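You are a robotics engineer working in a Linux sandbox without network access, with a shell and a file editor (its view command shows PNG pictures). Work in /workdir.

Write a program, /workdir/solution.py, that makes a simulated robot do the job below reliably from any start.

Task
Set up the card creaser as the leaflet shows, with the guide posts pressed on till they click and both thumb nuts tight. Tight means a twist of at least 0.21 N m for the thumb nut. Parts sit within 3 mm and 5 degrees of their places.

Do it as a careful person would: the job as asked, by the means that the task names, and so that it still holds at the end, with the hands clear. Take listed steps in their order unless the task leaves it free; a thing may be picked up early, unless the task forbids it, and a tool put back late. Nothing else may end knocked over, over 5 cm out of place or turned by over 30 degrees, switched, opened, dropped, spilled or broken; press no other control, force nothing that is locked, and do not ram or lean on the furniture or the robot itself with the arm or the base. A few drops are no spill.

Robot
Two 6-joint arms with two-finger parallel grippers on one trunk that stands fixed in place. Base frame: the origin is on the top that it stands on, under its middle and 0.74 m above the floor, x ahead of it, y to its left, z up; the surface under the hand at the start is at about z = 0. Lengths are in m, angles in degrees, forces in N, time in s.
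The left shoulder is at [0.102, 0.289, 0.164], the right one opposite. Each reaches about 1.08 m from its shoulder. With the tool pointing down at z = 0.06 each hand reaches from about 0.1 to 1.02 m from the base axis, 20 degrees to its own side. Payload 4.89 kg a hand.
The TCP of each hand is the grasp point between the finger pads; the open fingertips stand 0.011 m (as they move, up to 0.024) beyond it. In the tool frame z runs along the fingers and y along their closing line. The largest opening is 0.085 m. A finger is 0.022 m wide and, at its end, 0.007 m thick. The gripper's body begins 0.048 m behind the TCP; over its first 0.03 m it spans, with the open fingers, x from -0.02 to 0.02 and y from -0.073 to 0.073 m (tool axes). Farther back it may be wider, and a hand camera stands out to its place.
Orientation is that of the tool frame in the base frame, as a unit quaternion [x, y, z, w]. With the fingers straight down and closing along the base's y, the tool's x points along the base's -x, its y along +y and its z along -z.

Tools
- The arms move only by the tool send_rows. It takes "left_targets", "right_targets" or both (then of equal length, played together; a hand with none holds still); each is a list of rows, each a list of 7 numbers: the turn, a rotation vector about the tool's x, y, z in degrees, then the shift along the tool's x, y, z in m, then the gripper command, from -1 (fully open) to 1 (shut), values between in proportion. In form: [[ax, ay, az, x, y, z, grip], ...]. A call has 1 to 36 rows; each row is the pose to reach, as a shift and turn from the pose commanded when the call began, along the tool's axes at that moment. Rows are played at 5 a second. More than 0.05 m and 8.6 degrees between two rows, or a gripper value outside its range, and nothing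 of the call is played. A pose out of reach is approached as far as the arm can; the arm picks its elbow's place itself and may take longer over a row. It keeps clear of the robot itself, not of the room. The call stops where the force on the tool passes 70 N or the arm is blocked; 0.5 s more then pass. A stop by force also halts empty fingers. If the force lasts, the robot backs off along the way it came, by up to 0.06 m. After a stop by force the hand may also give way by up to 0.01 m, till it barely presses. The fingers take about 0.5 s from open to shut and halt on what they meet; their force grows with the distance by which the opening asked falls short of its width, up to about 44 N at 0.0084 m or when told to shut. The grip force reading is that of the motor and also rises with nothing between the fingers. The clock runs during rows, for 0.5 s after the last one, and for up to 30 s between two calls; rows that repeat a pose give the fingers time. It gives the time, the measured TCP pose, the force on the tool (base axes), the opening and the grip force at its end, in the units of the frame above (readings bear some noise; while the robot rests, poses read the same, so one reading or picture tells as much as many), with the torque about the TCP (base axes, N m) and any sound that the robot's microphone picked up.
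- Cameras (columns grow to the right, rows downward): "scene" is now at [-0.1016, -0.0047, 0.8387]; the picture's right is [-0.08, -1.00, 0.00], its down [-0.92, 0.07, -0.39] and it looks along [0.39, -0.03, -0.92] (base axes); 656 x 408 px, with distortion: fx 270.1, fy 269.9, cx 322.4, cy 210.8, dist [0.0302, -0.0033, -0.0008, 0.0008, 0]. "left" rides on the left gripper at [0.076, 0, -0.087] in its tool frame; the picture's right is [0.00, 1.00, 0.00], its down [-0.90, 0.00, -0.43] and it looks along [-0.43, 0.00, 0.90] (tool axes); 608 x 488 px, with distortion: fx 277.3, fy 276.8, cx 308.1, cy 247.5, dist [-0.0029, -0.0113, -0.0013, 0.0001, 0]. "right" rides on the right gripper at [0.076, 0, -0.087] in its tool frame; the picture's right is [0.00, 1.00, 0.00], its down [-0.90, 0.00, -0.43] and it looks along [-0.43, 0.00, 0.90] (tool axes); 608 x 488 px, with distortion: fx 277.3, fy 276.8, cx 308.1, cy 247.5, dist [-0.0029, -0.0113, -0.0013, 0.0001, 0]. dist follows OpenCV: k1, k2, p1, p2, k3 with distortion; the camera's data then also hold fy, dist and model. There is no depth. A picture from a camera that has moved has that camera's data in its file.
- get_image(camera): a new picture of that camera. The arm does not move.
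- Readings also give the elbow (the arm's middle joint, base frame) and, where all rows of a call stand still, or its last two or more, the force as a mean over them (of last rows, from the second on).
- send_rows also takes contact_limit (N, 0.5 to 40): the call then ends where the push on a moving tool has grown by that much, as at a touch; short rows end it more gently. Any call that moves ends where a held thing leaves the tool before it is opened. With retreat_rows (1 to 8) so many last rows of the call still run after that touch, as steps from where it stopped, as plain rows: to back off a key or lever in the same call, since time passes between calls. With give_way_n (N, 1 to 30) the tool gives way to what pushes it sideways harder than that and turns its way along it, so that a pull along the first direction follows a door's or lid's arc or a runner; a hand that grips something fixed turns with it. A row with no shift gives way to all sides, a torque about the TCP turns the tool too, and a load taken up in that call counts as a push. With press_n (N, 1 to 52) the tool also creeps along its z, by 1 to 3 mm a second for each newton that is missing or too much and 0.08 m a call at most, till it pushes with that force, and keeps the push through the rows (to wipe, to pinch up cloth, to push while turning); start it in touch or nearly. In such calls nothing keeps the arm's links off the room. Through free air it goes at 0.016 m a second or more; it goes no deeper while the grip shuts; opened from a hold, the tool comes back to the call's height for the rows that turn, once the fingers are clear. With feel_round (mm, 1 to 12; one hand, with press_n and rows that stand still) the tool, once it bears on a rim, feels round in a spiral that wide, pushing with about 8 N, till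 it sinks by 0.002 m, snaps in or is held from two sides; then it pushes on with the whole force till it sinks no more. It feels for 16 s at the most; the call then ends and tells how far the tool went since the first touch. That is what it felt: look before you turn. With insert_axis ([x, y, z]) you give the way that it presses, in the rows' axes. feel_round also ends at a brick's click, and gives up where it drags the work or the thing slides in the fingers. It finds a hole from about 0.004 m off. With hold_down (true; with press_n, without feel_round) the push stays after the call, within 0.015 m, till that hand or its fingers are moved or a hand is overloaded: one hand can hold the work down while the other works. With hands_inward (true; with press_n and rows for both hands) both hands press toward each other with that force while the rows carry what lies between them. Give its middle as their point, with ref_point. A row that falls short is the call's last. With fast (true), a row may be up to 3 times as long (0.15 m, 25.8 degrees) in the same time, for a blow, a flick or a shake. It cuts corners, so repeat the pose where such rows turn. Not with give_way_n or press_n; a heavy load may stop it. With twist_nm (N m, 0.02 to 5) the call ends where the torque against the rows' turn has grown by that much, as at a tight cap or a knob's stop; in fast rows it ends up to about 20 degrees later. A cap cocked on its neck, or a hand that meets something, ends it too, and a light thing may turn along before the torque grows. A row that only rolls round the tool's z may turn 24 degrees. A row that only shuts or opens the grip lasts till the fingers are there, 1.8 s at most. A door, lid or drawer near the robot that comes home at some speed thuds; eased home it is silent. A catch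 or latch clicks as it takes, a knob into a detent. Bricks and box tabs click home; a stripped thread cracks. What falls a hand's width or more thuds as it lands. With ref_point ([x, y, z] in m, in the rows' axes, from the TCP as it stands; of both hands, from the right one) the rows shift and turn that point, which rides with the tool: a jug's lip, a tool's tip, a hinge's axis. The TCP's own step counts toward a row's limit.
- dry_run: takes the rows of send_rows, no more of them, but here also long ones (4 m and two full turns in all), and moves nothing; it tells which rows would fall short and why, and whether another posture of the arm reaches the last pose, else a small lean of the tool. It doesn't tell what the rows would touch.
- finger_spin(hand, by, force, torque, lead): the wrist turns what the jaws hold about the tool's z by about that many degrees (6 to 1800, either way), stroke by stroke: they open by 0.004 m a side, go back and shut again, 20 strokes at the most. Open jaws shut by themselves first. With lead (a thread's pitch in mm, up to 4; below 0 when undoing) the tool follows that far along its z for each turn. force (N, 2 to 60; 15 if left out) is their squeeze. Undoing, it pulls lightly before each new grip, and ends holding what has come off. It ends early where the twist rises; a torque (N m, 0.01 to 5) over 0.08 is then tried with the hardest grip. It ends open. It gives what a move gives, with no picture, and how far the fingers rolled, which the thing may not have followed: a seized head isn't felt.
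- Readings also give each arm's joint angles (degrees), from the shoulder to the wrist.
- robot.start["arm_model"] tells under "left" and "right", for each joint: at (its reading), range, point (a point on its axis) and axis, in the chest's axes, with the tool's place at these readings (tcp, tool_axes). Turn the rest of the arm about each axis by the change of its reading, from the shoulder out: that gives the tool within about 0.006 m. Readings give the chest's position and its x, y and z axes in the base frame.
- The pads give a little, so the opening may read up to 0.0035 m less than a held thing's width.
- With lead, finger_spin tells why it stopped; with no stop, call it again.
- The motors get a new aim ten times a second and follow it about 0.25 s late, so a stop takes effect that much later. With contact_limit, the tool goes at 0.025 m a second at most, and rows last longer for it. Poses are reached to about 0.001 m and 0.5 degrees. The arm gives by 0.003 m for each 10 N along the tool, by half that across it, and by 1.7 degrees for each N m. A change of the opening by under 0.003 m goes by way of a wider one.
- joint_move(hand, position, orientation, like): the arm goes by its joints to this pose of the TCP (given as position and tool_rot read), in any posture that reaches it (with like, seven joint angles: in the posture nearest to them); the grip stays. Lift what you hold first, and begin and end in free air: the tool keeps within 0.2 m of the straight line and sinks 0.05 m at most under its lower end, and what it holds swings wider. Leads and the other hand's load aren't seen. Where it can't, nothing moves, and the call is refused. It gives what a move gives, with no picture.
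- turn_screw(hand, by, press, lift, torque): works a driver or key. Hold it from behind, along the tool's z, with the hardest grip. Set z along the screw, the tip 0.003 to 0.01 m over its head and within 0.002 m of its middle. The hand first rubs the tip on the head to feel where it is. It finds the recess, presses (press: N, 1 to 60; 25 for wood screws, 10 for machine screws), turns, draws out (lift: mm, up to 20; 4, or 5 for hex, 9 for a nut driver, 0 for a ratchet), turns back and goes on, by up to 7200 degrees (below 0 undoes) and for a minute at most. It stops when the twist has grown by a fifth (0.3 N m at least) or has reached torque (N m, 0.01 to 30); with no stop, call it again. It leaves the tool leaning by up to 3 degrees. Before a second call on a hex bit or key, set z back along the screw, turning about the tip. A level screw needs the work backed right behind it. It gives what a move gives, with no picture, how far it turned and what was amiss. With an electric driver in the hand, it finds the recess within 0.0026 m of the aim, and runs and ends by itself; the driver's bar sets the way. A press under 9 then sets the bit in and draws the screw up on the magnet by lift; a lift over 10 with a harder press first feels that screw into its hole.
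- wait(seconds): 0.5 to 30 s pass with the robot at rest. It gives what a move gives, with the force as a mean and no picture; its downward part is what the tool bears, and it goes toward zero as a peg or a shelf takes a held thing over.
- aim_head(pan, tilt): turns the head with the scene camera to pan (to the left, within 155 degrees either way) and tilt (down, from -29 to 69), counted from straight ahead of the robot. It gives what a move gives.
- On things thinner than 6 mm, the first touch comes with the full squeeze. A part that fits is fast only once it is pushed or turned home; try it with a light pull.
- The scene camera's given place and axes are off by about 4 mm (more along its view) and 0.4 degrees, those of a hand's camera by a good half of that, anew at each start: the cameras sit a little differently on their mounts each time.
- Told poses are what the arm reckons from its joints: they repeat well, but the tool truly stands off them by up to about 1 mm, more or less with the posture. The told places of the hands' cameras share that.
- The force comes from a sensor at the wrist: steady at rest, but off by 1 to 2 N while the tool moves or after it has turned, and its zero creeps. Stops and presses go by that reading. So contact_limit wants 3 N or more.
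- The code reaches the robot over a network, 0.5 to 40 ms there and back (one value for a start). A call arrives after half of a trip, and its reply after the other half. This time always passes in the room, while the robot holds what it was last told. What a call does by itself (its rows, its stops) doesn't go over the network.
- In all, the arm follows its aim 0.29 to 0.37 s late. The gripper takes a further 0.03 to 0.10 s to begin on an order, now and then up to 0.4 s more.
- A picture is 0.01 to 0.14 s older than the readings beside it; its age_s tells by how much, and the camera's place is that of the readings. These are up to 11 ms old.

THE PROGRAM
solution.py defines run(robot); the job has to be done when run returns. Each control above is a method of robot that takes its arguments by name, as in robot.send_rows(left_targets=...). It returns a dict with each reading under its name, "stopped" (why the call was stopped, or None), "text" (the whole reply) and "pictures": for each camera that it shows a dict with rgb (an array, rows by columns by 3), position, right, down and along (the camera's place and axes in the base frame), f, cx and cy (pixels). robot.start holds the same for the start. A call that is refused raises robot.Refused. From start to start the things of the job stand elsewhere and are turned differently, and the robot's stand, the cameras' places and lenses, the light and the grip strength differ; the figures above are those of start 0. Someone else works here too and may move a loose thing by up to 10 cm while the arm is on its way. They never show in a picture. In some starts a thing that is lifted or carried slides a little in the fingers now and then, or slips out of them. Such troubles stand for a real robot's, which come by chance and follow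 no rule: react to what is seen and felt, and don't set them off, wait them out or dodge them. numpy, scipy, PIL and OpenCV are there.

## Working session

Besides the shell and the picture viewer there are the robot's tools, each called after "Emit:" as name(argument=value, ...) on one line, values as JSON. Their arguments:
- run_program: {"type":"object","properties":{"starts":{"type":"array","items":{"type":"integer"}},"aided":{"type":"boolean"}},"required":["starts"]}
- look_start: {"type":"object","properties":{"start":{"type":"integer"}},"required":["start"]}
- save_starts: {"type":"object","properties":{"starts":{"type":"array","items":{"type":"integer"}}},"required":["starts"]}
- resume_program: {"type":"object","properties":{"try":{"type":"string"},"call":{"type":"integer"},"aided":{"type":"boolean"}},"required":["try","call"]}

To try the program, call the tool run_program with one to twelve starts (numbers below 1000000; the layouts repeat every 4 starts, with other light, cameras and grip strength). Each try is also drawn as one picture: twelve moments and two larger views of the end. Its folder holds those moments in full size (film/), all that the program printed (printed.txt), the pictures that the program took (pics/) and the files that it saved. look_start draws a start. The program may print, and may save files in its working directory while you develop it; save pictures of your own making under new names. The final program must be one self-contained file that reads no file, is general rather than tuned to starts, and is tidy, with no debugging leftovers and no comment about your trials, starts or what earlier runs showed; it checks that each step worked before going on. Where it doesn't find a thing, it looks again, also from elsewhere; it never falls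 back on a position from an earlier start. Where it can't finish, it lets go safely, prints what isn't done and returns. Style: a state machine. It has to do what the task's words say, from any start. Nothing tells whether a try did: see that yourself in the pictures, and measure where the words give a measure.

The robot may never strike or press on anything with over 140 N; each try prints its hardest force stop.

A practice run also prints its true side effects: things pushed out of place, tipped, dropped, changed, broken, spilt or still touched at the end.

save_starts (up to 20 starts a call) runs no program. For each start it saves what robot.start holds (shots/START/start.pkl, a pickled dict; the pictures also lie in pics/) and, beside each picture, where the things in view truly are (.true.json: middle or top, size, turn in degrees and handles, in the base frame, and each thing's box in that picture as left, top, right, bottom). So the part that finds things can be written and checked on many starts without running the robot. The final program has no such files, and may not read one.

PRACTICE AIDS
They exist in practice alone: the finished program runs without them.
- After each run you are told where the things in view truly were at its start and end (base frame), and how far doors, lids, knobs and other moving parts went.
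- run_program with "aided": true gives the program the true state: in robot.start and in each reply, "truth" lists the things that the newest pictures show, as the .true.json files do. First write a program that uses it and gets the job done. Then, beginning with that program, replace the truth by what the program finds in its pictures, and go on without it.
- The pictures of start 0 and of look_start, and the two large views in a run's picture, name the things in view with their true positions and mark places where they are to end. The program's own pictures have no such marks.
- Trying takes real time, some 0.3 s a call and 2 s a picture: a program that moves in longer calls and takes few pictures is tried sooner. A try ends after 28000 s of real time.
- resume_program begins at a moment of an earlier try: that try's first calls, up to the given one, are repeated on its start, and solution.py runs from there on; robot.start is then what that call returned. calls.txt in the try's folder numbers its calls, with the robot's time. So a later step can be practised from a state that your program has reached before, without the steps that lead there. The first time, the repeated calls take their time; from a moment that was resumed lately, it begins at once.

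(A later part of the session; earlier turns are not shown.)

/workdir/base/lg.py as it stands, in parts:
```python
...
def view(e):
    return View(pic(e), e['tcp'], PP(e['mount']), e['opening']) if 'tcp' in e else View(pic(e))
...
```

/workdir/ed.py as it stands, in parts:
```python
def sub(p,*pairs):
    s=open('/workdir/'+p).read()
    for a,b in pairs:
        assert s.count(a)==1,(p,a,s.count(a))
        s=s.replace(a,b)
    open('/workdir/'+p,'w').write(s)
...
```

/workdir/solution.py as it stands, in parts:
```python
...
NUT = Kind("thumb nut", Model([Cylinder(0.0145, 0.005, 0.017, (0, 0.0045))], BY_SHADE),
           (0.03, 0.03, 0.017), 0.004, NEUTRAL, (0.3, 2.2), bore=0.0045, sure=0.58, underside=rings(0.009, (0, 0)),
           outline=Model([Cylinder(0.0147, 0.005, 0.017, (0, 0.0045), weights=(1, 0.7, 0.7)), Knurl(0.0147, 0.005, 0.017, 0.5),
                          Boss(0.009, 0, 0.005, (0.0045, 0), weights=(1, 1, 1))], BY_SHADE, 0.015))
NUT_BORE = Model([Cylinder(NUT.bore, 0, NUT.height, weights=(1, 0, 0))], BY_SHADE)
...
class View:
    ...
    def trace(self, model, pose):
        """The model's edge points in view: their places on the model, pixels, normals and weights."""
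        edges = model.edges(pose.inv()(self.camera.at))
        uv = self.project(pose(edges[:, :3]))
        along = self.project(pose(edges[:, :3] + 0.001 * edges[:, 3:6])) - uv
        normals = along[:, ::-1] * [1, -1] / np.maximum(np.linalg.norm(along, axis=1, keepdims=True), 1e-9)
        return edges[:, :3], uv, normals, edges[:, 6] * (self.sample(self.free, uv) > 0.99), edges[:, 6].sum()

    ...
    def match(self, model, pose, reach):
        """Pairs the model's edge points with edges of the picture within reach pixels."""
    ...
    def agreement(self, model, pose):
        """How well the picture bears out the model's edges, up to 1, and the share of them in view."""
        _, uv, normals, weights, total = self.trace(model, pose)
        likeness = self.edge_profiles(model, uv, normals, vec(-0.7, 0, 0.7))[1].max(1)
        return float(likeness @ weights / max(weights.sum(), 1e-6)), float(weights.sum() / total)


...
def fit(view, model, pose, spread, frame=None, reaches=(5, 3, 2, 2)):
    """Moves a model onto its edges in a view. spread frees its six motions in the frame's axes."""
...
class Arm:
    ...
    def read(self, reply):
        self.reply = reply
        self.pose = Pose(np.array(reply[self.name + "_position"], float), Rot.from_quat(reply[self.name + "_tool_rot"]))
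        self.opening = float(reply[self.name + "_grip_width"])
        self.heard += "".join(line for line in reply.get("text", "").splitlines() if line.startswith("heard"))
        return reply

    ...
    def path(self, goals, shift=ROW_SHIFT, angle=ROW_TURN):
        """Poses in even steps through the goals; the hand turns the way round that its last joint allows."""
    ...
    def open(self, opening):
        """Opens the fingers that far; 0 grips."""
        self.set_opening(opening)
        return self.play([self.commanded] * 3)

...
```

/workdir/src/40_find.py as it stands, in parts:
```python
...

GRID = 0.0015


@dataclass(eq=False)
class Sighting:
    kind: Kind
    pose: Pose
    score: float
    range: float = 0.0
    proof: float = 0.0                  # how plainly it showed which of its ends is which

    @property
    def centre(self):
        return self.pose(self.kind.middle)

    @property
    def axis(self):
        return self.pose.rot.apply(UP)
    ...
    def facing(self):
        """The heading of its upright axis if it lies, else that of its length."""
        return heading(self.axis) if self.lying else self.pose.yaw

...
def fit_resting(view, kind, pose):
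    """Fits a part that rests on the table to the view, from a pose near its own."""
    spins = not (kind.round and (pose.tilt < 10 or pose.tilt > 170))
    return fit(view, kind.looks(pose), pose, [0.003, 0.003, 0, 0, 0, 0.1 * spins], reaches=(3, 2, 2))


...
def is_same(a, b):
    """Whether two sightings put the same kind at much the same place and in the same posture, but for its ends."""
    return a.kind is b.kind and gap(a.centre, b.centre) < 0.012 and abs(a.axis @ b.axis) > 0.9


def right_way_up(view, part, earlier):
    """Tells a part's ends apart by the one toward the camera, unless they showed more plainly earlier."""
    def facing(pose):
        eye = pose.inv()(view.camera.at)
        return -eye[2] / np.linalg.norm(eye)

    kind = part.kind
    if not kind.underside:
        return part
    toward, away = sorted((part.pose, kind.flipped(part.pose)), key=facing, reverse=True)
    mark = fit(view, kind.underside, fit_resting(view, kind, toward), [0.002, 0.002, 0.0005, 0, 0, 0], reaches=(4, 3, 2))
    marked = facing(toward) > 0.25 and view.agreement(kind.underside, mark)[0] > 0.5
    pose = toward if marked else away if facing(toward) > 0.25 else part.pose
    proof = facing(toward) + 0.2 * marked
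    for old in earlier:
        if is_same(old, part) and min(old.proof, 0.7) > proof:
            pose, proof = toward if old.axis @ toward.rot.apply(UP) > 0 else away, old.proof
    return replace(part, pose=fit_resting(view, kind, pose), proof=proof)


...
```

```bash
cd /workdir; cat src/70_job.py | sed -n 331,620p
```

```text
        self.table.forget(last)
        self.part = seen[0]
        self.table.remember(self.part)
        grasps = self.rank_grasps(self.arm, self.part, [self.grasp.lean], self.grasp.flaw > 0)
        for grasp in grasps[:3] if self.grasp.flaw or self.part.axis @ last.axis > 0.7 else ():
            shift, swing = self.arm.off(grasp.hover)
            if shift < 1.5 * leeway and swing < 15 and self.arm.can_follow([grasp.hover, grasp.tool]):
                self.grasp = grasp
                return self.fish_out if grasp.flaw else self.pick
        return self.again(self.approach)

    def pick(self):
        """Comes down round the part, and closes if it is still there."""
        arm, tool = self.arm, self.grasp.tool
        arm.set_opening(self.grasp.opening)
        arm.move(self.grasp.hover)
        if not arm.lower(tool):
            return self.missed
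        again, agreement = fit_again(arm.look(), self.part)
        shift = again.centre - self.part.centre
        if agreement < (0.6 if self.part.pose.tilt < 10 else 0.35) or np.linalg.norm(shift) > 0.004:
            return self.missed
        if np.linalg.norm(shift) > 0.0006:
            arm.lower(tool.moved(shift))
        return self.carry if self.take_hold(tool.moved(shift)) else self.missed

    def fish_out(self):
        """Reaches in along the fingers for a part that is hemmed in, and draws it out the same way."""
        arm, grasp = self.arm, self.grasp
        arm.set_opening(grasp.opening)
        arm.move(grasp.hover)
        if not arm.lower(grasp.entry):
            return self.missed
        arm.lower(grasp.tool, 0.003)
        taken = self.take_hold(grasp.tool)
        arm.lower(grasp.entry, limit=10)
        return self.set_down if taken else self.missed

    def missed(self):
        """The part isn't as it was thought to be: it was moved or has tipped over, or it leans on something."""
        self.misses += 1
        if self.misses > 1:
            self.table.fallen.add(self.step.kind)
        return self.search_near

    def carry(self):
        """Takes the part to the creaser and measures how it sits in the fingers there."""
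        if not self.sits_well():
            return self.set_down
        for self.seat in self.seats()[:8]:
            way = self.laden_route([self.threshold(), self.tool_at(self.release_level())])
            if way:
                self.arm.move(*way[:-1])
                if not self.see_held():
                    return self.lost
                return self.fit_part if self.sits_well() else self.set_down
        return self.set_down

    def placings(self):
        """Poses of the tool that rest the held part on a free spot: as upright as the hand can lean it, else as it lay."""
        arm, kind = self.arm, self.step.kind
        swing = swing_of(self.held)
        righted = min((swing, swing - 90 * np.sign(swing), wrap(swing - 180)), key=lambda lean: abs(lean) > 55)
        obstacles, hand = self.table.obstacles(arm.plate), hand_points(self.grasp.width + LETTING_GO)
        spots = self.table.free_spots(arm.plate, arm.pose.at, self.arms)[:30]
        leans = [self.grasp.lean] if self.grasp.flaw else [righted, self.grasp.lean]
        for lean, spot, turned in product(leans, spots, (0, 45, -45, 90, -90, 135, -135, 180)):
            rest = kind.resting(tool_turn(arm.yaw + turned, lean) * self.held.rot)
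            part = Sighting(kind, rest.moved(spot), 1.0, 0.3, self.part.proof)
            tool = part.pose * self.held.inv()
            points = np.vstack([tool(hand), part.pose(kind.corners())])
            near = min(self.arms, key=lambda each: gap(each.base, spot))
            if (arm.may_reach(tool) and arm.keeps_off(tool, obstacles) and clearance(points, obstacles) > 0.01
                    and toward_leaflet(points) < 0.02
                    and (kind is BAR or self.rank_grasps(near, part, (0,) if part.pose.tilt < 45 else RIGHTING))):
                yield tool, part

    def set_down(self):
        """Puts the held part down, to take it afresh."""
        for tool, part in self.placings():
            way = self.laden_route([tool.moved(UP * 0.02), tool])
            if way:
                self.arm.move(*way[:-1])
                if not self.holds():
                    return self.lost
                self.arm.lower(tool.moved(-UP * 0.004), 0.003, 4)
                self.let_go()
                if part.kind is BAR and part.lying:
                    self.part = part
                    return self.lay_flat
                self.table.remember(part)
                self.arm.move(hover_over(self.arm.commanded))
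                return self.choose
        print(f"{self.step}: there is no free spot to put it down")
        return self.give_up

    def lay_flat(self):
        """The bar stands on its edge, and is too long to be righted like the others: a nudge at its top lays it down."""
        arm = self.arm
        tips = arm.commanded(np.vstack(finger_blocks(arm.opening)))[:, 2].min()
        high = arm.commanded.moved(UP * (BAR.size[1] - 0.006 - tips))
        arm.move(high)
        arm.lower(high.moved(0.03 * self.part.axis))
        return self.search_near

    def lost(self):
        """The part has left the fingers: it may have dropped toward its seat, or it lies somewhere, any way up."""
        print(f"{self.step}: it slipped out of the fingers")
        self.let_go()
        self.table.fallen.add(self.step.kind)
        if gap(self.arm.pose.at, self.arm.plate(self.step.seat.at)) < 0.006:
            self.part = Sighting(self.step.kind, self.seat, 0.0)
            return self.feel_for_it
        self.part = Sighting(self.step.kind, Pose((self.part.centre + self.arm.pose.at) / 2), 0.0)
        return self.search_near

    def feel_for_it(self):
        """Feels whether a part that dropped over its seat is caught where it goes on, and takes it again if so."""
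        arm, kind = self.arm, self.step.kind
        level = self.entry - {POST: 0.003, NUT: 0.005}.get(kind, 0)
        caught = self.seat.moved(UP * (level - self.seat.at[2])) * self.grasp.held.inv()
        if kind in (POST, NUT) or arm.pose.at[2] > caught.at[2] - 0.003:
            arm.lower(caught)
            arm.hold(self.grasp.width)
            if self.holds():
                self.held = self.grasp.held
                return self.again(self.tighten if kind is NUT else self.carry)
            self.let_go()
        return self.search_near if kind in (POST, NUT) else self.check

    # ------------------------------------------------------------ states: fitting a part

    def fit_part(self):
        """Lowers the part onto its pins, shaft or stud, and feels for the way in where it catches."""
        arm, kind = self.arm, self.step.kind
        entry = self.entry
        goal = STUD_TOP - 0.004 if kind is NUT else self.release_level()
        bottom = self.tool_at(goal if goal > self.seat.at[2] and kind is not NUT else goal - 0.003)

        def short_by():
            return (arm.pose * self.held).at[2] - goal

        def stuck():
            return self.holds() and ("snap" not in arm.heard if kind is POST else short_by() > 0.002)

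        arm.heard = ""
        arm.move(self.threshold())
        if entry == PIN_TOP:
            arm.lower(self.tool_at(self.over_loose))
        if arm.lower(self.tool_at(entry + 0.006)):
            arm.lower(bottom, 0.004 if entry == SHOULDER else 0.002, 4)
        if (arm.pose * self.held).at[2] > max(entry, STUD_TOP * (entry == SHOULDER)) + 0.01:
            return self.draw_back if self.holds() else self.lost
        if stuck() and entry != SHOULDER:
            if kind is POST:
                arm.hold(0)
            arm.press({POST: 16, NUT: 6}.get(kind, 10), 7)
        for width in (3,) if entry == PIN_TOP else (3, 5):
            if stuck() and short_by() > 0.002:
                arm.press({POST: 20, NUT: 8}.get(kind, 10), 3, feel_round=width)
            if stuck() and entry == SHOULDER:
                arm.lower(arm.commanded.moved(UP * (bottom.at[2] - arm.commanded.at[2])), limit=6)
        for force in (22, 35):
            if stuck() and kind is POST and short_by() < 0.004:
                arm.press(force, 6)
        if not self.holds():
            return self.lost
        if stuck():
            return self.draw_back
        if kind is NUT:
            return self.tighten
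        self.let_go()
        return self.check

    def draw_back(self):
        """Lifts a part that didn't seem to go on, to try again; one that stands a light pull is on after all."""
        if self.arm.pull(self.arm.pose.at[2] + 0.012) or not self.holds():
            print(f"{self.step}: it didn't go on")
            self.arm.rise(self.tool_at(OVER_ALL).at[2])
            return self.again(self.carry if self.tries % 2 else self.set_down)
        if self.step.kind is NUT:
            return self.again(self.tighten)
        self.let_go()
        return self.check

    def tighten(self):
        """Screws the nut down till the twist rises; one that binds high up, or doesn't take, comes off again."""
        arm = self.arm
        arm.press(6, 3)
        top = max(arm.pose.at[2], self.tool_at(self.seat.at[2] + NUT_RUN).at[2])
        held, self.held = self.held, None
        for _ in range(5):
            stopped = arm.spin(900, NUT_PITCH_MM, torque=NUT_TORQUE)
            if stopped or top - arm.pose.at[2] > NUT_RUN + 0.003:
                break
        if "torque asked for" in stopped and top - arm.pose.at[2] > NUT_RUN - 0.003:
            return self.check
        for _ in range(5):
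            if arm.pose.at[2] < top + 0.001 and "come off" in arm.spin(-900, NUT_PITCH_MM, torque=2 * NUT_TORQUE):
                break
        arm.hold(self.grasp.width)
        self.held = held
        return self.draw_back if self.holds() else self.lost

    def check(self):
        """Looks at the part from beside the creaser, from up to three places: it has to be in its seat."""
        arm = self.arm
        arm.rise(CLEAR)
        arm.set_opening(FULL_OPENING)
        seat, start = arm.plate * self.step.seat, arm.commanded
        for aside in (vec(0.05, 0, 0), vec(0.07, 0.05, 0), vec(0.03, -0.05, 0)):
            way = arm.route([start * Pose(aside)])
            if way:
                arm.move(*way)
            if is_seated(arm.look(), self.step.kind, seat):
                print(f"{self.step}: done")
                self.table.done.append(self.todo.pop(0))
                self.part, self.tries = None, 0
                return self.choose
        print(f"{self.step}: it isn't in its seat")
        self.table.fallen.add(self.step.kind)
        self.part = Sighting(self.step.kind, seat, 0.0)
        return self.again(self.search_near)

    def prove_tight(self):
        """With both nuts on, takes hold of each again and measures the twist that it stands."""
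        if not self.unproven:
            return self.finish
        arm, step, width = self.arm, self.unproven[-1], NUT.size[0]
        at = arm.plate(step.seat.at) + UP * (NUT.grip + fingertip(width))
        for yaw in self.fitting_yaw(step, arm) + vec(0, 180):
            tool = Pose(at, tool_turn(yaw))
            way = arm.route([raised(tool, CLEAR), tool, Pose(at, tool_turn(yaw - 20))])
            if way:
                arm.set_opening(width + 0.01)
                arm.move(*way[:-2])
                arm.lower(tool)
                if arm.stands_twist(width, PROOF_TORQUE):
                    print(f"{step}: it stands a twist of {PROOF_TORQUE} N m")
                    self.unproven.pop()
                else:
                    arm.spin(720, NUT_PITCH_MM, torque=NUT_TORQUE)
                arm.open(width + 0.01)
                arm.rise(CLEAR)
                break
        return self.again(self.prove_tight) if self.unproven else self.finish

    # ------------------------------------------------------------ states: ending

    def after_trouble(self, failed):
        if failed in (self.give_up, self.finish):
            return self.finish if failed == self.give_up else None
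        if self.held is not None:
            return self.again(self.set_down if self.holds() else self.lost)
        if failed in (self.check, self.tighten):
            return self.again(self.check)
        if failed in (self.approach, self.pick, self.fish_out) and self.arm.reply["stopped"]:
            self.barred.add((self.arm, self.grasp.lean))
        if all(arm.plate for arm in self.arms):
            return self.again(self.choose)
        return self.again(self.calibrate_hands if self.rough_plate else self.locate_plate)

    def give_up(self):
        """Puts down what the hand still holds, if it can where that was taken from."""
        arm = self.arm
        if self.held is not None and self.holds():
            arm.move(*(arm.route([self.grasp.hover], self.hang) or [arm.commanded]))
            arm.lower(arm.commanded.moved(UP * (self.grasp.tool.at[2] - arm.commanded.at[2])))
            self.let_go()
        return self.finish

    def finish(self):
        left = [str(step) for step in self.todo] or [f"tightening the {step}" for step in self.unproven]
        print("not done: " + ", ".join(left) if left else "the card creaser is set up")
        self.park_both()
        return None


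def run(robot):
    Job(robot).run()
```

```bash
cd /workdir; cat src/60_table.py src/65_grasp.py src/30_view.py
```

```text
# ---------------------------------------------------------------- what stands where

WORK_AREA = [(-0.05, 0.55), (-0.62, 0.55)]
SPOTS = [vec(x, y, 0) for x, y in product(np.arange(0.12, 0.43, 0.03), np.arange(-0.2, 0.3, 0.03))]
ROBOT_FEET = [pillar((0, 0), 0.05, 0.06), pillar((0.06, 0.42), 0.078, 0.1), pillar((0.06, -0.42), 0.078, 0.1)]


def toward_leaflet(points):
    """How far the points reach into the far strip of the table, where the leaflet stands."""
    return float(np.max(points[points[:, 2] < 0.28, 0] - 0.48, initial=0.0))


def column_of(kind, pose):
    corners = pose(kind.corners())
    top, bottom = corners[:, 2].max(), corners[:, 2].min()
    if kind.round and abs(pose.tilt - 90) > 80:
        return pillar(pose.at, kind.size[0] / 2, top, bottom)
    middle, sides, angle = cv2.minAreaRect(np.float32(corners[:, :2]))
    return Column(Pose(vec(*middle, 0), turn("z", angle)), tuple(np.divide(sides, 2)), 0.0, top, bottom)


class Table:
    """The loose parts as last seen, and the steps that are done."""

    def __init__(self):
        self.loose, self.done = [], []
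        self.fallen = set()             # kinds of which a part may have fallen over

    def fixed(self, plate):
        stubs = [(xy, 0.007, 0.02) for xy in SCREWS] + [(xy, 0.004, PIN_TOP) for xy in POST_PINS + GUIDE_PINS]
        shafts = [((0, y), SHAFT_RADIUS, STUD_TOP) for y in (SHAFT_Y, -SHAFT_Y)]
        return (ROBOT_FEET + [Column(plate, (PLATE_HALF, PLATE_HALF), 0.0, PLATE_TOP)]
                + [pillar(plate(vec(*xy, 0)), radius, top) for xy, radius, top in stubs + shafts]
                + [column_of(step.kind, plate * step.seat) for step in self.done])

    def obstacles(self, plate, but=None):
        return self.fixed(plate) + [column_of(part.kind, part.pose) for part in self.loose
                                    if but is None or gap(part.centre, but.centre) > 0.012]

    def mask_creaser(self, view, plate):
        def block(xy, half, low, high):
            return plate(np.array([(*np.add(xy, corner), z) for corner in rectangle(half, half) for z in (low, high)]))

        view.cover(block((0, 0), PLATE_HALF, 0, PLATE_TOP), view.bare)
        for xy in SCREWS:
            view.cover(block(xy, 0.006, PLATE_TOP, 0.02))
        for y in (SHAFT_Y, -SHAFT_Y):
            view.cover(block((0, y), SHAFT_RADIUS, PLATE_TOP, STUD_TOP))
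        for step in self.done:
            view.cover((plate * step.seat)(step.kind.corners()))

    def find(self, view, plate, area, kinds, strictness=1.0):
        """The loose parts in the area that the view shows. Of two readings of a thing, the likelier one counts."""
        def likelihood(part):
            return part.score + 0.15 * any(is_same(part, old) for old in self.loose)

        self.mask_creaser(view, plate)
        fixed, kept = self.fixed(plate), []
        for part in sorted(find_parts(view, kinds, area, plate, self.fallen), key=likelihood, reverse=True):
            if (part.score >= strictness * part.sure and within(part.centre, WORK_AREA)
                    and clearance(part.centre[None], fixed) > 0.003 and clearance(part.centre[None], ROBOT_FEET) > 0.02
                    and not any(overlap(view, part, other) for other in kept)):
                kept.append(part)
        return [right_way_up(view, part, self.loose) if part.kind in self.fallen else part for part in kept]

    def note(self, view, plate, area, kinds):
        """Brings the loose parts in the area up to date from a view, and gives those that it shows."""
        seen = self.find(view, plate, area, kinds)
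        for old in list(self.loose):
            rivals = [new for new in seen if gap(new.centre, old.centre) < 0.4 * (new.kind.size[1] + old.kind.size[1])]
            if any(new.range > old.range + 0.1 and (new.kind is not old.kind or gap(new.centre, old.centre) < 0.004)
                   for new in rivals):
                seen = [new for new in seen if new not in rivals]
            elif rivals or self.is_gone(view, old, seen):
                self.loose.remove(old)
        self.loose += seen
        return seen

    @staticmethod
    def is_gone(view, part, seen):
        again = judge(view, part.kind, part.pose)
        return (again.range < max(0.3, part.range) and view.agreement(part.kind.model, part.pose)[1] > 0.85
                and again.score < 0.7 * part.sure and not any(overlap(view, part, other) for other in seen))

    def forget(self, part):
        self.loose = [other for other in self.loose if gap(other.centre, part.centre) > 0.012]

    def remember(self, part):
        self.forget(part)
        self.loose.append(part)

    def free_spots(self, plate, near, arms):
        """Spots of the table that have room round them and that both arms reach, best first."""
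        obstacles = self.obstacles(plate)
        spots = [spot for spot in SPOTS if min(gap(spot, arm.base) for arm in arms) > 0.3]
        return sorted(spots, key=lambda spot: 0.1 * gap(spot, near) - min(clearance(spot[None], obstacles), 0.08))


# ---------------------------------------------------------------- grasps

PAD_BITE = 0.006                        # the point that is gripped lies this far up from the fingertips
FINGER_ROOM = 0.016                     # the fingers come down this much wider than the part
LETTING_GO = 0.008                      # and this much wider to leave it, or where there is little room
RIGHTING = (45, -45)                    # a part taken at one of these leans and put down at the other is turned by 90


@dataclass
class Grasp:
    tool: Pose
    held: Pose                          # the part in the tool frame
    width: float
    lean: float
    opening: float                      # with which the fingers come down
    flaw: float = 0.0                   # above 0 for a makeshift, which only serves to move the part

    @property
    def entry(self):
        """Where the way straight down ends; a makeshift goes on along the fingers, so it can reach under things."""
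        return self.tool * Pose(-UP * 0.04) if self.flaw else self.tool

    @property
    def hover(self):
        return hover_over(self.entry)

    def room(self, obstacles):
        """The least distance from the obstacles that the hand keeps on its way in."""
        hand = hand_points(self.opening)
        room = clearance(self.entry(hand), obstacles)
        for back in (0, 0.013, 0.026) if self.flaw else ():
            room = min(room, clearance(self.tool(hand - UP * back), obstacles, under=True)) if room > -0.003 else room
        return room


def swing_of(held):
    """The lean of the tool at which the held part is upright."""
    up = held.rot.apply(UP)
    return wrap(np.degrees(np.arctan2(up[0], up[2])) + 180)


def grasps_of(part, leans):
    """Grasps that close across the part's upright axis, as deep as what it rests on allows."""
    kind, pose, lying, facing = part.kind, part.pose, part.lying, part.facing
    spins = kind.round and not lying
    levels = [kind.height - kind.grip - PAD_BITE if pose.tilt > 90 else kind.grip + PAD_BITE]
    if lying:
        levels = [share * kind.height for share in ((0.55, 0.25, 0.8) if kind.height > 0.03 else (0.55,))]
    for yaw, lean, level in product(range(-180, 180, 15) if spins else (facing, facing + 180), leans, levels):
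        rot, bite = tool_turn(yaw, lean), pose(UP * level)
        width = kind.size[1] if kind.round else np.ptp(pose(kind.corners()) @ rot.apply([0, 1, 0]))
        now = bite[2] - pose(kind.corners())[:, 2].min()
        later = now if lean not in RIGHTING else level if lying else kind.size[1] / 2
        sine, cosine = abs(np.sin(np.radians(lean))), np.cos(np.radians(lean))
        aside = np.clip(0.7 * (later - now), -0.004, 0.004)         # toward the pad's lower corner
        depth = min(PAD_BITE, (min(now + aside * sine, later - aside * sine) - 0.0015 - 0.011 * sine) / cosine)
        tool = Pose(bite - rot.apply([aside * np.sign(lean), 0, fingertip(width) - depth]), rot)
        square_on = pose if lying or not (spins or yaw != facing) else Pose(pose.at, turn("z", yaw - pose.yaw) * pose.rot)
        grasp = Grasp(tool, tool.inv() * square_on, width, lean, width + FINGER_ROOM)
        if grasp.opening < FULL_OPENING and (lean not in RIGHTING or abs(swing_of(grasp.held)) < pose.tilt):
            yield grasp


def makeshifts_of(part, leans):
    """Grasps for a part that is hemmed in: by any two opposite sides, with the pads' edges, or high up."""
    corners = part.pose(part.kind.corners())
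    yaws = range(-180, 180, 10) if part.kind.round and not part.lying else part.facing + vec(0, 90, 180, 270)
    for yaw, lean, aside in product(yaws, leans, (0, -0.008, 0.008)):
        rot = tool_turn(yaw, lean)
        width = round(np.ptp(corners @ rot.apply([0, 1, 0])), 3)
        if width + FINGER_ROOM < FULL_OPENING:
            tool = Pose(part.centre - rot.apply([aside, 0, fingertip(width) - 0.003]), rot)
            least = max(0.0, corners[:, 2].min() + 0.002 - tool(np.vstack(finger_blocks(width)))[:, 2].min())
            for lift in np.arange(least, min(0.011, corners[:, 2].max() - part.centre[2] + 0.001), 0.005):
                lifted = tool.moved(UP * lift)
                yield Grasp(lifted, lifted.inv() * part.pose, width, lean, width + FINGER_ROOM,
                            1 + 2000 * abs(aside) + 3000 * lift)


def hover_over(tool):
    return raised(tool, max(0.115, tool.at[2] + 0.05))


# ---------------------------------------------------------------- pictures

CAMERA_MOUNT = Pose(vec(0.0757, 0.0, -0.0863), Rot.from_euler("xyz", [-25.5, 0, 90], degrees=True))
TONES = np.float32([[1 / 3, 1 / 3, 1 / 3], [1, -1, 0], [0.5, 0.5, -1]])


def slopes_of(image):
    return [cv2.Sobel(image, cv2.CV_32F, i, 1 - i, scale=1 / 8) for i in (1, 0)]


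class View:
    """One picture and the pose of its camera. A hand camera's pose is taken from the tool's."""

    def __init__(self, picture, tcp=None, mount=CAMERA_MOUNT, opening=0.0):
        self.lens = [picture["f"], picture.get("fy", picture["f"]), picture["cx"], picture["cy"]]
        self.dist = list(picture.get("dist", [0.0] * 5))
        self.image = cv2.GaussianBlur(np.asarray(picture["rgb"], np.float32), (0, 0), 0.8)
        self.tones = self.image @ TONES.T
        self.dx, self.dy = slopes_of(self.tones)
        self.grain = np.percentile(np.hypot(self.dx, self.dy), 40, axis=(0, 1))
        self.free = np.ones(self.image.shape[:2], np.float32)       # where edges may be looked for
        self.bare = self.free.copy()                                # where the table's colour may be read
        axes = Rot.from_matrix(np.array([picture["right"], picture["down"], picture["along"]]).T)
        self.camera = Pose(np.array(picture["position"], float), axes)
        if tcp is not None:
            self.tool = Pose(tcp, axes * CAMERA_MOUNT.rot.inv())
            self.camera = self.tool * mount
            for block in finger_blocks(opening):
                self.cover(self.tool(block))

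    def cover(self, corners, mask=None):
        """Marks what a convex body hides as not to be looked at."""
        if self.camera.inv()(corners)[:, 2].min() > 0.005:
            hull = cv2.convexHull(np.round(self.project(corners)).astype(np.int32))
            cv2.fillConvexPoly(self.free if mask is None else mask, hull, 0.0)

    def project(self, points, camera=None):
        q = (camera or self.camera).inv()(np.reshape(points, (-1, 3)))
        x, y = np.clip(q[:, :2] / np.maximum(q[:, 2:], 1e-4), -1.7, 1.7).T
        k1, k2, p1, p2, k3 = self.dist
        r2 = x * x + y * y
        gain = 1 + r2 * (k1 + r2 * (k2 + r2 * k3))
        u = x * gain + 2 * p1 * x * y + p2 * (r2 + 2 * x * x)
        v = y * gain + 2 * p2 * x * y + p1 * (r2 + 2 * y * y)
        return np.c_[u, v] * self.lens[:2] + self.lens[2:]

    @staticmethod
    def sample(image, uv):
        uv = np.asarray(uv, np.float32)
        grid = uv if uv.ndim == 3 else uv[:, None]
        values = cv2.remap(image, np.ascontiguousarray(grid), None, cv2.INTER_LINEAR)
        return values if uv.ndim == 3 else values[:, 0]

    def from_above(self, xs, ys, z):
        """The picture laid flat on the level z, with rows along y, and where it is valid."""
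        x, y = np.meshgrid(xs, ys)
        uv = self.project(np.dstack([x, y, np.full_like(x, z)])).reshape(*x.shape, 2)
        return self.sample(self.tones, uv), self.sample(self.free, uv) > 0.99

    def trace(self, model, pose):
        """The model's edge points in view: their places on the model, pixels, normals and weights."""
        edges = model.edges(pose.inv()(self.camera.at))
        uv = self.project(pose(edges[:, :3]))
        along = self.project(pose(edges[:, :3] + 0.001 * edges[:, 3:6])) - uv
        normals = along[:, ::-1] * [1, -1] / np.maximum(np.linalg.norm(along, axis=1, keepdims=True), 1e-9)
        return edges[:, :3], uv, normals, edges[:, 6] * (self.sample(self.free, uv) > 0.99), edges[:, 6].sum()

    def noise_floor(self, model, tones):
        return 1.5 * np.linalg.norm(self.grain * model.gains) + model.faintest * tones[..., 0]

    def edge_profiles(self, model, uv, normals, offsets):
        """The contrast across each edge point at the offsets, and how edge-like it is, from -1 to 1."""
        grid = uv[:, None] + offsets[None, :, None] * normals[:, None]
        dx, dy = self.sample(self.dx, grid) * model.gains, self.sample(self.dy, grid) * model.gains
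        nx, ny = normals.T[:, :, None, None]
        across, along = ((dx * nx + dy * ny) ** 2).sum(2), ((dy * nx - dx * ny) ** 2).sum(2)
        floor = self.noise_floor(model, self.sample(self.tones, grid))
        return np.sqrt(across), (across - 2 * along) / (across + 2 * along + floor ** 2)

    def match(self, model, pose, reach):
        """Pairs the model's edge points with edges of the picture within reach pixels."""
        points, uv, normals, weights, _ = self.trace(model, pose)
        offsets = np.arange(-reach, reach + 0.1, 0.5)
        contrast, likeness = self.edge_profiles(model, uv, normals, offsets)
        before, here, after = contrast[:, :-2], contrast[:, 1:-1], contrast[:, 2:]
        merit = ((here >= before) & (here > after)) * here * np.maximum(likeness[:, 1:-1], 0)
        merit = merit * np.exp(-(offsets[1:-1] / reach) ** 2)
        pick = np.arange(len(uv)), merit.argmax(1)
        shift = 0.25 * (before - after)[pick] / np.minimum((before - 2 * here + after)[pick], -1e-6)
        found = uv + (offsets[1:-1][pick[1]] + np.clip(shift, -0.5, 0.5))[:, None] * normals
        weights = weights * (self.sample(self.free, found) > 0.99)
        return points, found, normals, weights * np.maximum(likeness[:, 1:-1][pick], 0) * (merit[pick] > 0)

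    def agreement(self, model, pose):
        """How well the picture bears out the model's edges, up to 1, and the share of them in view."""
        _, uv, normals, weights, total = self.trace(model, pose)
        likeness = self.edge_profiles(model, uv, normals, vec(-0.7, 0, 0.7))[1].max(1)
        return float(likeness @ weights / max(weights.sum(), 1e-6)), float(weights.sum() / total)


def solve(misfit, weights, spread, tolerance):
    """Robust least squares near zero for misfit(step), each unknown held back by its spread."""
    base = misfit(np.zeros(len(spread)))
    slopes = np.zeros((len(base), len(spread)))
    for i in np.flatnonzero(spread):
        slopes[:, i] = (misfit(np.eye(len(spread))[i] * 1e-4) - base) * spread[i] / 1e-4
    step = np.zeros(len(spread))
    for _ in range(6):
        trust = weights / (1 + ((base + slopes @ step) / tolerance) ** 2)
        step = -np.linalg.solve(slopes.T @ (slopes * trust[:, None]) + np.eye(len(spread)), slopes.T @ (base * trust))
    return step * spread


def fit(view, model, pose, spread, frame=None, reaches=(5, 3, 2, 2)):
    """Moves a model onto its edges in a view. spread frees its six motions in the frame's axes."""
    axes = (frame or Rot.identity()).as_matrix()
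    for reach in reaches:
        points, found, normals, weights = view.match(model, pose, reach)

        def stepped(step):
            return pose.nudged(np.r_[axes @ step[:3], axes @ step[3:]])

        pose = stepped(solve(lambda step: ((view.project(stepped(step)(points)) - found) * normals).sum(1),
                             weights, np.array(spread, float), reach / 4))
    return pose
```

```bash
cd /workdir; cat src/50_arm.py; sed -n 1,60p src/10_shapes.py
```

```text
# ---------------------------------------------------------------- the arms

OVER_ALL = 0.215                        # what is carried passes at this height, over the finished creaser
OVER_LOOSE = 0.085                      # and at this height over the loose parts
ROW_SHIFT, ROW_TURN = 0.045, 8.0
LADEN_SHIFT, SQUEEZE = 0.025, 0.005     # parts are carried at a gentle pace and with a moderate grip


class Trouble(Exception):
    """Something didn't go as planned."""


def raised(pose, height):
    return Pose(vec(*pose.at[:2], max(pose.at[2], height)), pose.rot)


class Arm:
    OFFSET = 0.134                      # of the arm's plane from its base axis, toward the other arm
    WRIST = 0.242                       # from the TCP back to the wrist
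    NEAREST = 0.265                     # the wrist comes no nearer to the base axis
    SHOULDER = 0.23                     # nor the fingers, which would meet the shoulder
    UPPER, FORE = 0.425, 0.392          # from the shoulder to the elbow, and on to the forearm's end
    SIDEWAYS = {"left": 0.59, "right": 0.68}    # the joints stay this near the middle, to keep off the walls

    def __init__(self, robot, name):
        self.robot, self.name = robot, name
        self.side = 1 if name == "left" else -1
        self.base = vec(0.06, 0.42 * self.side, 0.164)
        self.mount, self.plate = CAMERA_MOUNT, None
        self.grip, self.laden, self.station, self.heard = -1.0, False, None, ""
        self.read(robot.start)
        self.commanded = self.pose

    def read(self, reply):
        self.reply = reply
        self.pose = Pose(np.array(reply[self.name + "_position"], float), Rot.from_quat(reply[self.name + "_tool_rot"]))
        self.opening = float(reply[self.name + "_grip_width"])
        self.heard += "".join(line for line in reply.get("text", "").splitlines() if line.startswith("heard"))
        return reply

    def facing(self, pose):
        """The heading of the arm's plane."""
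        out = pose(-self.WRIST * UP) - self.base
        return heading(out) + self.side * np.degrees(np.arcsin(min(1, self.OFFSET / np.hypot(*out[:2]))))

    def wrist(self, pose):
        """The wrist's three joints, from the hand's to the forearm's."""
        across = turn("z", self.facing(pose)).apply([0, 1, 0])
        last, back = pose(-self.WRIST * UP), np.cross(across, pose.rot.apply(UP))
        middle = last + 0.1 * back / np.linalg.norm(back)
        return last, middle, middle + self.side * self.OFFSET * across

    def elbow(self, pose):
        ahead, out = turn("z", self.facing(pose)).apply([1, 0, 0]), self.wrist(pose)[2] - self.base
        span = np.linalg.norm(out)
        bend = np.arccos(np.clip((self.UPPER ** 2 + span ** 2 - self.FORE ** 2) / (2 * self.UPPER * span), -1, 1))
        rise = np.arctan2(out[2], out @ ahead) + bend
        return self.base + self.UPPER * (np.cos(rise) * ahead + np.sin(rise) * UP)

    def roll(self, pose):
        """The last joint's angle from the middle of its range, and the tool's yaw counted to match."""
        facing = self.facing(pose)
        roll = wrap(heading(pose.rot.apply([0, 1, 0])) - 90 - facing)
        return roll, facing + roll

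    @property
    def yaw(self):
        return self.roll(self.pose)[1]

    def has_room(self, pose):
        return max(self.side * joint[1] for joint in (self.elbow(pose), self.wrist(pose)[2])) < self.SIDEWAYS[self.name]

    def may_reach(self, pose):
        last, _, first = self.wrist(pose)
        return (gap(last, self.base) > self.NEAREST and gap(pose.at, self.base) > self.SHOULDER
                and np.linalg.norm(first - self.base) < self.UPPER + self.FORE - 0.002
                and abs(self.roll(pose)[0]) < 166 and self.has_room(pose))

    def keeps_off(self, pose, columns):
        """Whether the wrist's links, which come low as the hand leans, stay clear of the columns."""
        last, middle, first = self.wrist(pose)
        links = np.vstack([np.linspace(last, middle, 5), np.linspace(middle, first + 0.3 * (first - middle), 8)])
        return clearance(links, columns) > 0.06

    def path(self, goals, shift=ROW_SHIFT, angle=ROW_TURN):
        """Poses in even steps through the goals; the hand turns the way round that its last joint allows."""
        poses = []
        for a, b in zip([self.commanded] + goals, goals):
            yaw_a, yaw_b = self.roll(a)[1], self.roll(b)[1]
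            if abs(self.roll(a)[0]) > 166 and abs(wrap(yaw_b - yaw_a)) < 45:
                yaw_a = yaw_b - wrap(yaw_b - yaw_a)
            lean_a, lean_b = turn("z", -yaw_a) * a.rot, turn("z", -yaw_b) * b.rot
            tip = (lean_a.inv() * lean_b).as_rotvec()
            sweep = abs(yaw_b - yaw_a) + np.degrees(np.linalg.norm(tip))
            count = int(max(np.linalg.norm(b.at - a.at) / shift, sweep / angle) + 0.999)
            poses += [Pose(a.at + t * (b.at - a.at), turn("z", yaw_a + t * (yaw_b - yaw_a)) * lean_a * Rot.from_rotvec(t * tip))
                      for t in np.arange(1, count + 1) / max(count, 1)]
        return poses or goals[-1:]

    def rows(self, poses):
        """The poses as rows; their rotation vectors run on past a half turn without a jump."""
        rows, last = [], np.zeros(3)
        for step in (self.commanded.inv() * pose for pose in poses):
            spin = np.degrees(step.rot.as_rotvec())
            last = min(spin, spin * (1 - 360 / max(np.linalg.norm(spin), 1e-9)),
                       key=lambda option: np.linalg.norm(option - last) + 1e3 * (np.linalg.norm(option) > 355))
            rows.append([*last.tolist(), *step.at.tolist(), self.grip])
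        return {self.name + "_targets": rows}

    def track(self, goal):
        """Keeps up with the commanded pose, which rows count from; small misses are the joints' play."""
        miss = np.r_[self.pose.at - goal.at, (self.pose.rot * goal.rot.inv()).as_rotvec()]
        self.commanded = goal.nudged(miss * np.where(np.abs(miss) > np.repeat([0.001, 0.012], 3), 1.0, 0.25))

    def play(self, poses, **options):
        for first in range(0, len(poses), 36):
            chunk = poses[first:first + 36]
            self.read(self.robot.send_rows(**self.rows(chunk), **options))
            self.track(chunk[-1])
            if self.reply["stopped"]:
                break
        return self.reply

    def off(self, goal):
        return np.linalg.norm(goal.at - self.pose.at), np.degrees((goal.rot * self.pose.rot.inv()).magnitude())

    def move(self, *goals):
        """Moves through free air."""
        stopped = self.play(self.path(list(goals), LADEN_SHIFT if self.laden else ROW_SHIFT))["stopped"]
        if not stopped and not within(self.off(goals[-1]), ((0, 0.003), (0, 2))):
            self.wait()
            self.track(goals[-1])
            stopped = self.play(self.path([goals[-1]]))["stopped"]
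        if stopped or not within(self.off(goals[-1]), ((0, 0.006), (0, 3))):
            raise Trouble(f"the {self.name} hand didn't get where it was sent: {stopped or 'it fell short'}")

    def lower(self, goal, shift=0.005, limit=5):
        """Goes toward the goal till something is touched; tells whether it got there."""
        for _ in range(2):
            start = self.pose
            stopped = self.play(self.path([goal], shift), contact_limit=limit)["stopped"] or ""
            if "force" not in stopped or self.off(goal)[0] < 0.001 or self.off(start)[0] < 0.001:
                break
        return self.pose.at[2] < goal.at[2] + 0.0015

    def pull(self, height):
        """Goes up with a light pull; tells whether it got there."""
        self.play(self.path([raised(self.commanded, height)], 0.002), contact_limit=12)
        return self.pose.at[2] > height - 0.002

    def press(self, force, rows=5, **options):
        down = self.pose.rot.inv().apply(-UP).tolist()
        return self.play([self.commanded] * rows, press_n=force, insert_axis=down, **options)

    def spin(self, by, pitch_mm, **options):
        """Turns what is between the fingers, stroke by stroke, along its thread; tells why that stopped early."""
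        reply = self.read(self.robot.finger_spin(hand=self.name, by=by, lead=float(np.sign(by)) * pitch_mm, **options))
        self.commanded = self.pose
        self.set_opening(self.opening)
        return reply["stopped"] or ""

    def stands_twist(self, width, torque):
        """Grips a thing of that width and turns it slowly clockwise; tells whether it held against the torque."""
        unloaded = self.wait()[self.name + "_ft_torque"][2]
        taken_up = self.open(0)[self.name + "_ft_torque"][2] - unloaded
        if abs(self.opening - width) > 0.003:
            return False
        turned = Pose(self.commanded.at, turn("z", -20) * self.commanded.rot)
        stopped = self.play(self.path([turned], angle=1), twist_nm=max(torque - taken_up, 0.03))["stopped"]
        return "torque grew" in (stopped or "")

    def set_opening(self, opening):
        self.grip, self.laden = float(np.clip(1 - 2 * opening / FULL_OPENING, -1, 1)), False

    def open(self, opening):
        """Opens the fingers that far; 0 grips."""
        self.set_opening(opening)
        return self.play([self.commanded] * 3)

    def hold(self, width):
        """Closes the fingers on a thing of that width, to carry it; 0 grips it as hard as they can."""
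        self.open(max(width - SQUEEZE, 0))
        self.laden = True

    def wait(self):
        return self.read(self.robot.wait(seconds=0.5))

    def look(self):
        self.wait()
        picture = self.robot.get_image(camera=self.name)["pictures"][self.name]
        return View(picture, self.pose.at, self.mount, self.opening)

    def rise(self, height):
        """Goes straight up, as near to that height as the arm can."""
        if self.commanded.at[2] < height - 0.005:
            stopped = self.play(self.path([raised(self.commanded, height)]))["stopped"]
            if stopped and "force" in stopped:
                raise Trouble(f"the {self.name} hand is caught")

    def route(self, goals, hang=0.03, low_ways=()):
        """A way to the goals that the arm can follow: one of the low ways, else one over everything, else None."""
        height = OVER_ALL + hang
        start, end = raised(self.commanded, height), raised(goals[0], height)
        middle = self.plate.at if self.plate else vec(0.3, 0, 0)
        hub = vec(middle[0] + 0.06, middle[1], height)
        ways = [[start, end], [start, Pose(hub, end.rot), end], [start, Pose(hub, start.rot), Pose(hub, end.rot), end]]
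        if gap(start.at, middle) > 0.17:
            nearer = middle + (start.at - middle) * 0.14 / gap(start.at, middle)
            ways.append([raised(self.commanded, OVER_LOOSE + hang), Pose(vec(*nearer[:2], height), start.rot), end])
        if gap(self.pose.at, goals[0].at) < 0.01 and self.off(goals[0])[1] < 3:
            low_ways, ways = (), [[]]
        for way in chain(islice(low_ways, 6), ways):
            if all(map(self.may_reach, way[1:] + goals)) and self.can_follow(way + goals):
                return way + goals
        return None

    def can_follow(self, goals):
        poses = self.path(goals, 0.12, 30)
        try:
            return all(map(self.has_room, poses)) and "every row is in reach" in self.robot.dry_run(**self.rows(poses))["text"]
        except self.robot.Refused:
            return False

    def travel(self, goal, hang=0.03):
        way = self.route([goal], hang)
        if way is None:
            raise Trouble(f"the {self.name} arm finds no way to where it is needed")
        self.move(*way)

    def outpost(self, outward, reach, height):
        """A pose of the empty hand by the arm's own heading (outward is away from the other arm)."""
        facing = turn("z", self.side * outward)
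        at = self.base + facing.apply([reach, -self.side * self.OFFSET, 0])
        return Pose(vec(*at[:2], height), tool_turn(self.side * outward))

    def stand_by(self, station):
        """Gets out of the way: "parked" at its own side, or "tucked" high up to free the table near its base."""
        parked = self.outpost(20, 0.34, 0.38)
        tuck = [self.outpost(20, 0.3, 0.68)] + [self.outpost(outward, 0.24, 0.7) for outward in (0, -20, -45, -70, -95)]
        if self.station == "tucked" and station != "tucked":
            self.move(*tuck[::-1], parked)
        elif self.station is None:
            self.move(*(self.route([parked]) or [raised(self.commanded, parked.at[2]), parked]))
        if station == "tucked" and self.station != "tucked":
            self.move(*tuck)
        self.station = station
"""Sets up the card creaser: posts, card guide, spacers, wheels, bridge bar and thumb nuts.

Things are found by fitting edge models to the pictures of the hand cameras, which are calibrated
on the base plate. Lengths are in metres and angles in degrees.
"""
from dataclasses import dataclass, field, replace
from functools import lru_cache
from itertools import chain, combinations, islice, product

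import cv2
import numpy as np
from scipy.ndimage import maximum_filter
from scipy.spatial.transform import Rotation as Rot

UP = np.array([0.0, 0.0, 1.0])


# ---------------------------------------------------------------- geometry

def vec(*values):
    return np.array(values, float)


def turn(axis, angle):
    return Rot.from_euler(axis, angle, degrees=True)


def wrap(angle, period=360.0):
    return (angle + period / 2) % period - period / 2


def heading(direction):
    return float(np.degrees(np.arctan2(direction[1], direction[0])))


def gap(a, b):
    """Distance between two points as seen from above."""
    return float(np.hypot(a[0] - b[0], a[1] - b[1]))


def best_first(costed):
    return [item for _, item in sorted(costed, key=lambda entry: entry[0])]


@dataclass
class Pose:
    at: np.ndarray
    rot: Rot = field(default_factory=Rot.identity)

    def __call__(self, points):
        return self.rot.apply(points) + self.at

    def __mul__(self, other):
        return Pose(self(other.at), self.rot * other.rot)

    def inv(self):
        return Pose(-self.rot.inv().apply(self.at), self.rot.inv())

    def moved(self, shift):
        return Pose(self.at + shift, self.rot)
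```

```bash
cd /workdir; cp -r src src_v6; cat > /tmp/e.py <<'EOF'
import sys; sys.path.insert(0,'/workdir')
from ed import *
sub('/workdir/src/40_find.py',
("GRID = 0.0015\n", "GRID = 0.0015\nAS_LAID_OUT = 9.0                       # the proof for a part that nothing can have turned over\n"),
("    proof: float = 0.0                  # how plainly", "    proof: float = AS_LAID_OUT          # how plainly"),
('''def right_way_up(view, part, earlier):''', '''def shows_underside(view, kind, pose):
    """Whether a part bears the marks of its underside, if it lies so; those of a nut are sought round its bore."""
    mark = fit(view, NUT_BORE if kind is NUT else kind.underside, pose, [0.002, 0.002, 0.0005, 0, 0, 0], reaches=(4, 3, 2))
    if kind is NUT:
        return view.match(kind.underside, mark, 1.5)[3].sum() > 0.42 * view.trace(kind.underside, mark)[3].sum()
    return view.agreement(kind.underside, mark)[0] > 0.5


def right_way_up(view, part, earlier):'''),
('''    mark = fit(view, kind.underside, fit_resting(view, kind, toward), [0.002, 0.002, 0.0005, 0, 0, 0], reaches=(4, 3, 2))
    marked = facing(toward) > 0.25 and view.agreement(kind.underside, mark)[0] > 0.5
''','''    marked = facing(toward) > 0.25 and shows_underside(view, kind, fit_resting(view, kind, toward))
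'''),
("        if is_same(old, part) and min(old.proof, 0.7) > proof:", "        if is_same(old, part) and (old.proof == AS_LAID_OUT or min(old.proof, 0.7) > proof):"),
)
EOF
python3 /tmp/e.py; diff src/40_find.py src_v6/40_find.py; ./build.sh; python3 -m pyflakes solution.py 2>&1 | head; python3 -c "import ast;ast.parse(open('solution.py').read())"; wc solution.py; awk 'length>130' solution.py | wc -l; cat evs.py | head -40
```

```text
python3.13: No module named pyflakes
 1807 10350 87714 solution.py
0
from lg import *
import collections,sys
D=pickle.load(open('oddset.pkl','rb')); K={k.name:k for k in KINDS}
def ev(name,verbose=False):
    C=collections.defaultdict(collections.Counter); sc=collections.defaultdict(list); k=K[name]
    for run,i,e,t in D:
        if t['name']!=name: continue
        T=Table(); T.fallen={k}; T.done=leaflet_steps()[:e['ndone']]; v=view(e)
        S=[s for s in T.find(v,PP(e['plate']),square(t['centre'],0.025),[k]) if gap(s.centre,t['centre'])<0.03]
        key=int(round(t['tilt']/45)*45); obl='obl' if v.tool.tilt<170 else 'top'
        if not S: r='miss'
        else:
            s=S[0]; d=abs(s.pose.tilt-t['tilt']); d=d if k.underside else min(d,abs(180-s.pose.tilt-t['tilt']))
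            r=('ok' if np.linalg.norm(s.centre-t['centre'])<0.004 else 'off') if d<30 else 'as%.0f'%s.pose.tilt
            sc[key,r].append(s.score)
        C[key,obl][r]+=1
        if verbose and r!='ok': print(run,i,e['state'],obl,t['tilt'],r,[(np.round((s.centre-t['centre'])*1000),round(s.score,2)) for s in S[:1]])
    for key in sorted(C): print(name,key,dict(C[key]))
    print({k:(round(min(v),2),round(float(np.median(v)),2),round(max(v),2)) for k,v in sorted(sc.items())})
if __name__=='__main__':
    for n in sys.argv[2:]: ev(n,sys.argv[1]=='v')Traceback (most recent call last):
  File "/tmp/e.py", line 3, in <module>
    sub('/workdir/src/40_find.py',
    ~~~^^^^^^^^^^^^^^^^^^^^^^^^^^^
    ("GRID = 0.0015\n", "GRID = 0.0015\nAS_LAID_OUT = 9.0                       # the proof for a part that nothing can have turned over\n"),
    ^^^^^^^^^^^^^^^^^^^^^^^^^^^^^^^^^^^^^^^^^^^^^^^^^^^^^^^^^^^^^^^^^^^^^^^^^^^^^^^^^^^^^^^^^^^^^^^^^^^^^^^^^^^^^^^^^^^^^^^^^^^^^^^^^^^^^^^^^
    ...<14 lines>...
    ("        if is_same(old, part) and min(old.proof, 0.7) > proof:", "        if is_same(old, part) and (old.proof == AS_LAID_OUT or min(old.proof, 0.7) > proof):"),
    ^^^^^^^^^^^^^^^^^^^^^^^^^^^^^^^^^^^^^^^^^^^^^^^^^^^^^^^^^^^^^^^^^^^^^^^^^^^^^^^^^^^^^^^^^^^^^^^^^^^^^^^^^^^^^^^^^^^^^^^^^^^^^^^^^^^^^^^^^^^^^^^^^^^^^^^^^^^^^^^^^^^
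    )
    ^
  File "/workdir/ed.py", line 2, in sub
    s=open('/workdir/'+p).read()
      ~~~~^^^^^^^^^^^^^^^
FileNotFoundError: [Errno 2] No such file or directory: '/workdir//workdir/src/40_find.py'
```

```bash
cd /workdir; sed -i "s#'/workdir/src/40_find.py'#'src/40_find.py'#" /tmp/e.py; python3 /tmp/e.py; diff src/40_find.py src_v6/40_find.py; ./build.sh; wc solution.py; time python3 evs.py q "thumb nut" "guide post" "card guide"
```

```text
6d5
< AS_LAID_OUT = 9.0                       # the proof for a part that nothing can have turned over
15c14
<     proof: float = AS_LAID_OUT          # how plainly it showed which of its ends is which
---
>     proof: float = 0.0                  # how plainly it showed which of its ends is which
148,155d146
< def shows_underside(view, kind, pose):
<     """Whether a part bears the marks of its underside, if it lies so; those of a nut are sought round its bore."""
<     mark = fit(view, NUT_BORE if kind is NUT else kind.underside, pose, [0.002, 0.002, 0.0005, 0, 0, 0], reaches=(4, 3, 2))
<     if kind is NUT:
<         return view.match(kind.underside, mark, 1.5)[3].sum() > 0.42 * view.trace(kind.underside, mark)[3].sum()
<     return view.agreement(kind.underside, mark)[0] > 0.5
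< 
< 
166c157,158
<     marked = facing(toward) > 0.25 and shows_underside(view, kind, fit_resting(view, kind, toward))
---
>     mark = fit(view, kind.underside, fit_resting(view, kind, toward), [0.002, 0.002, 0.0005, 0, 0, 0], reaches=(4, 3, 2))
>     marked = facing(toward) > 0.25 and view.agreement(kind.underside, mark)[0] > 0.5
170c162
<         if is_same(old, part) and (old.proof == AS_LAID_OUT or min(old.proof, 0.7) > proof):
---
>         if is_same(old, part) and min(old.proof, 0.7) > proof:
 1815 10418 88205 solution.pyTraceback (most recent call last):
  File "/workdir/evs.py", line 21, in <module>
    for n in sys.argv[2:]: ev(n,sys.argv[1]=='v')
                           ~~^^^^^^^^^^^^^^^^^^^^
  File "/workdir/evs.py", line 9, in ev
    S=[s for s in T.find(v,PP(e['plate']),square(t['centre'],0.025),[k]) if gap(s.centre,t['centre'])<0.03]
                  ~~~~~~^^^^^^^^^^^^^^^^^^^^^^^^^^^^^^^^^^^^^^^^^^^^^^^^
  File "/workdir/sol.py", line 1090, in find
    return [right_way_up(view, part, self.loose) if part.kind in self.fallen else part for part in kept]
            ~~~~~~~~~~~~^^^^^^^^^^^^^^^^^^^^^^^^
  File "/workdir/sol.py", line 691, in right_way_up
    marked = facing(toward) > 0.25 and shows_underside(view, kind, fit_resting(view, kind, toward))
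                                       ~~~~~~~~~~~~~~~^^^^^^^^^^^^^^^^^^^^^^^^^^^^^^^^^^^^^^^^^^^^^
  File "/workdir/sol.py", line 675, in shows_underside
    mark = fit(view, NUT_BORE if kind is NUT else kind.underside, pose, [0.002, 0.002, 0.0005, 0, 0, 0], reaches=(4, 3, 2))
  File "/workdir/sol.py", line 518, in fit
    points, found, normals, weights = view.match(model, pose, reach)
                                      ~~~~~~~~~~^^^^^^^^^^^^^^^^^^^^
  File "/workdir/sol.py", line 482, in match
    points, uv, normals, weights, _ = self.trace(model, pose)
                                      ~~~~~~~~~~^^^^^^^^^^^^^
  File "/workdir/sol.py", line 466, in trace
    return edges[:, :3], uv, normals, edges[:, 6] * (self.sample(self.free, uv) > 0.99), edges[:, 6].sum()
                                                     ~~~~~~~~~~~^^^^^^^^^^^^^^^
  File "/workdir/sol.py", line 451, in sample
    values = cv2.remap(image, np.ascontiguousarray(grid), None, cv2.INTER_LINEAR)
cv2.error: OpenCV(4.12.0) /io/opencv/modules/imgproc/src/imgwarp.cpp:1703: error: (-215:Assertion failed) !_map1.empty() in function 'remap'


real	0m15.530s
user	0m15.400s
sys	0m0.328s
```

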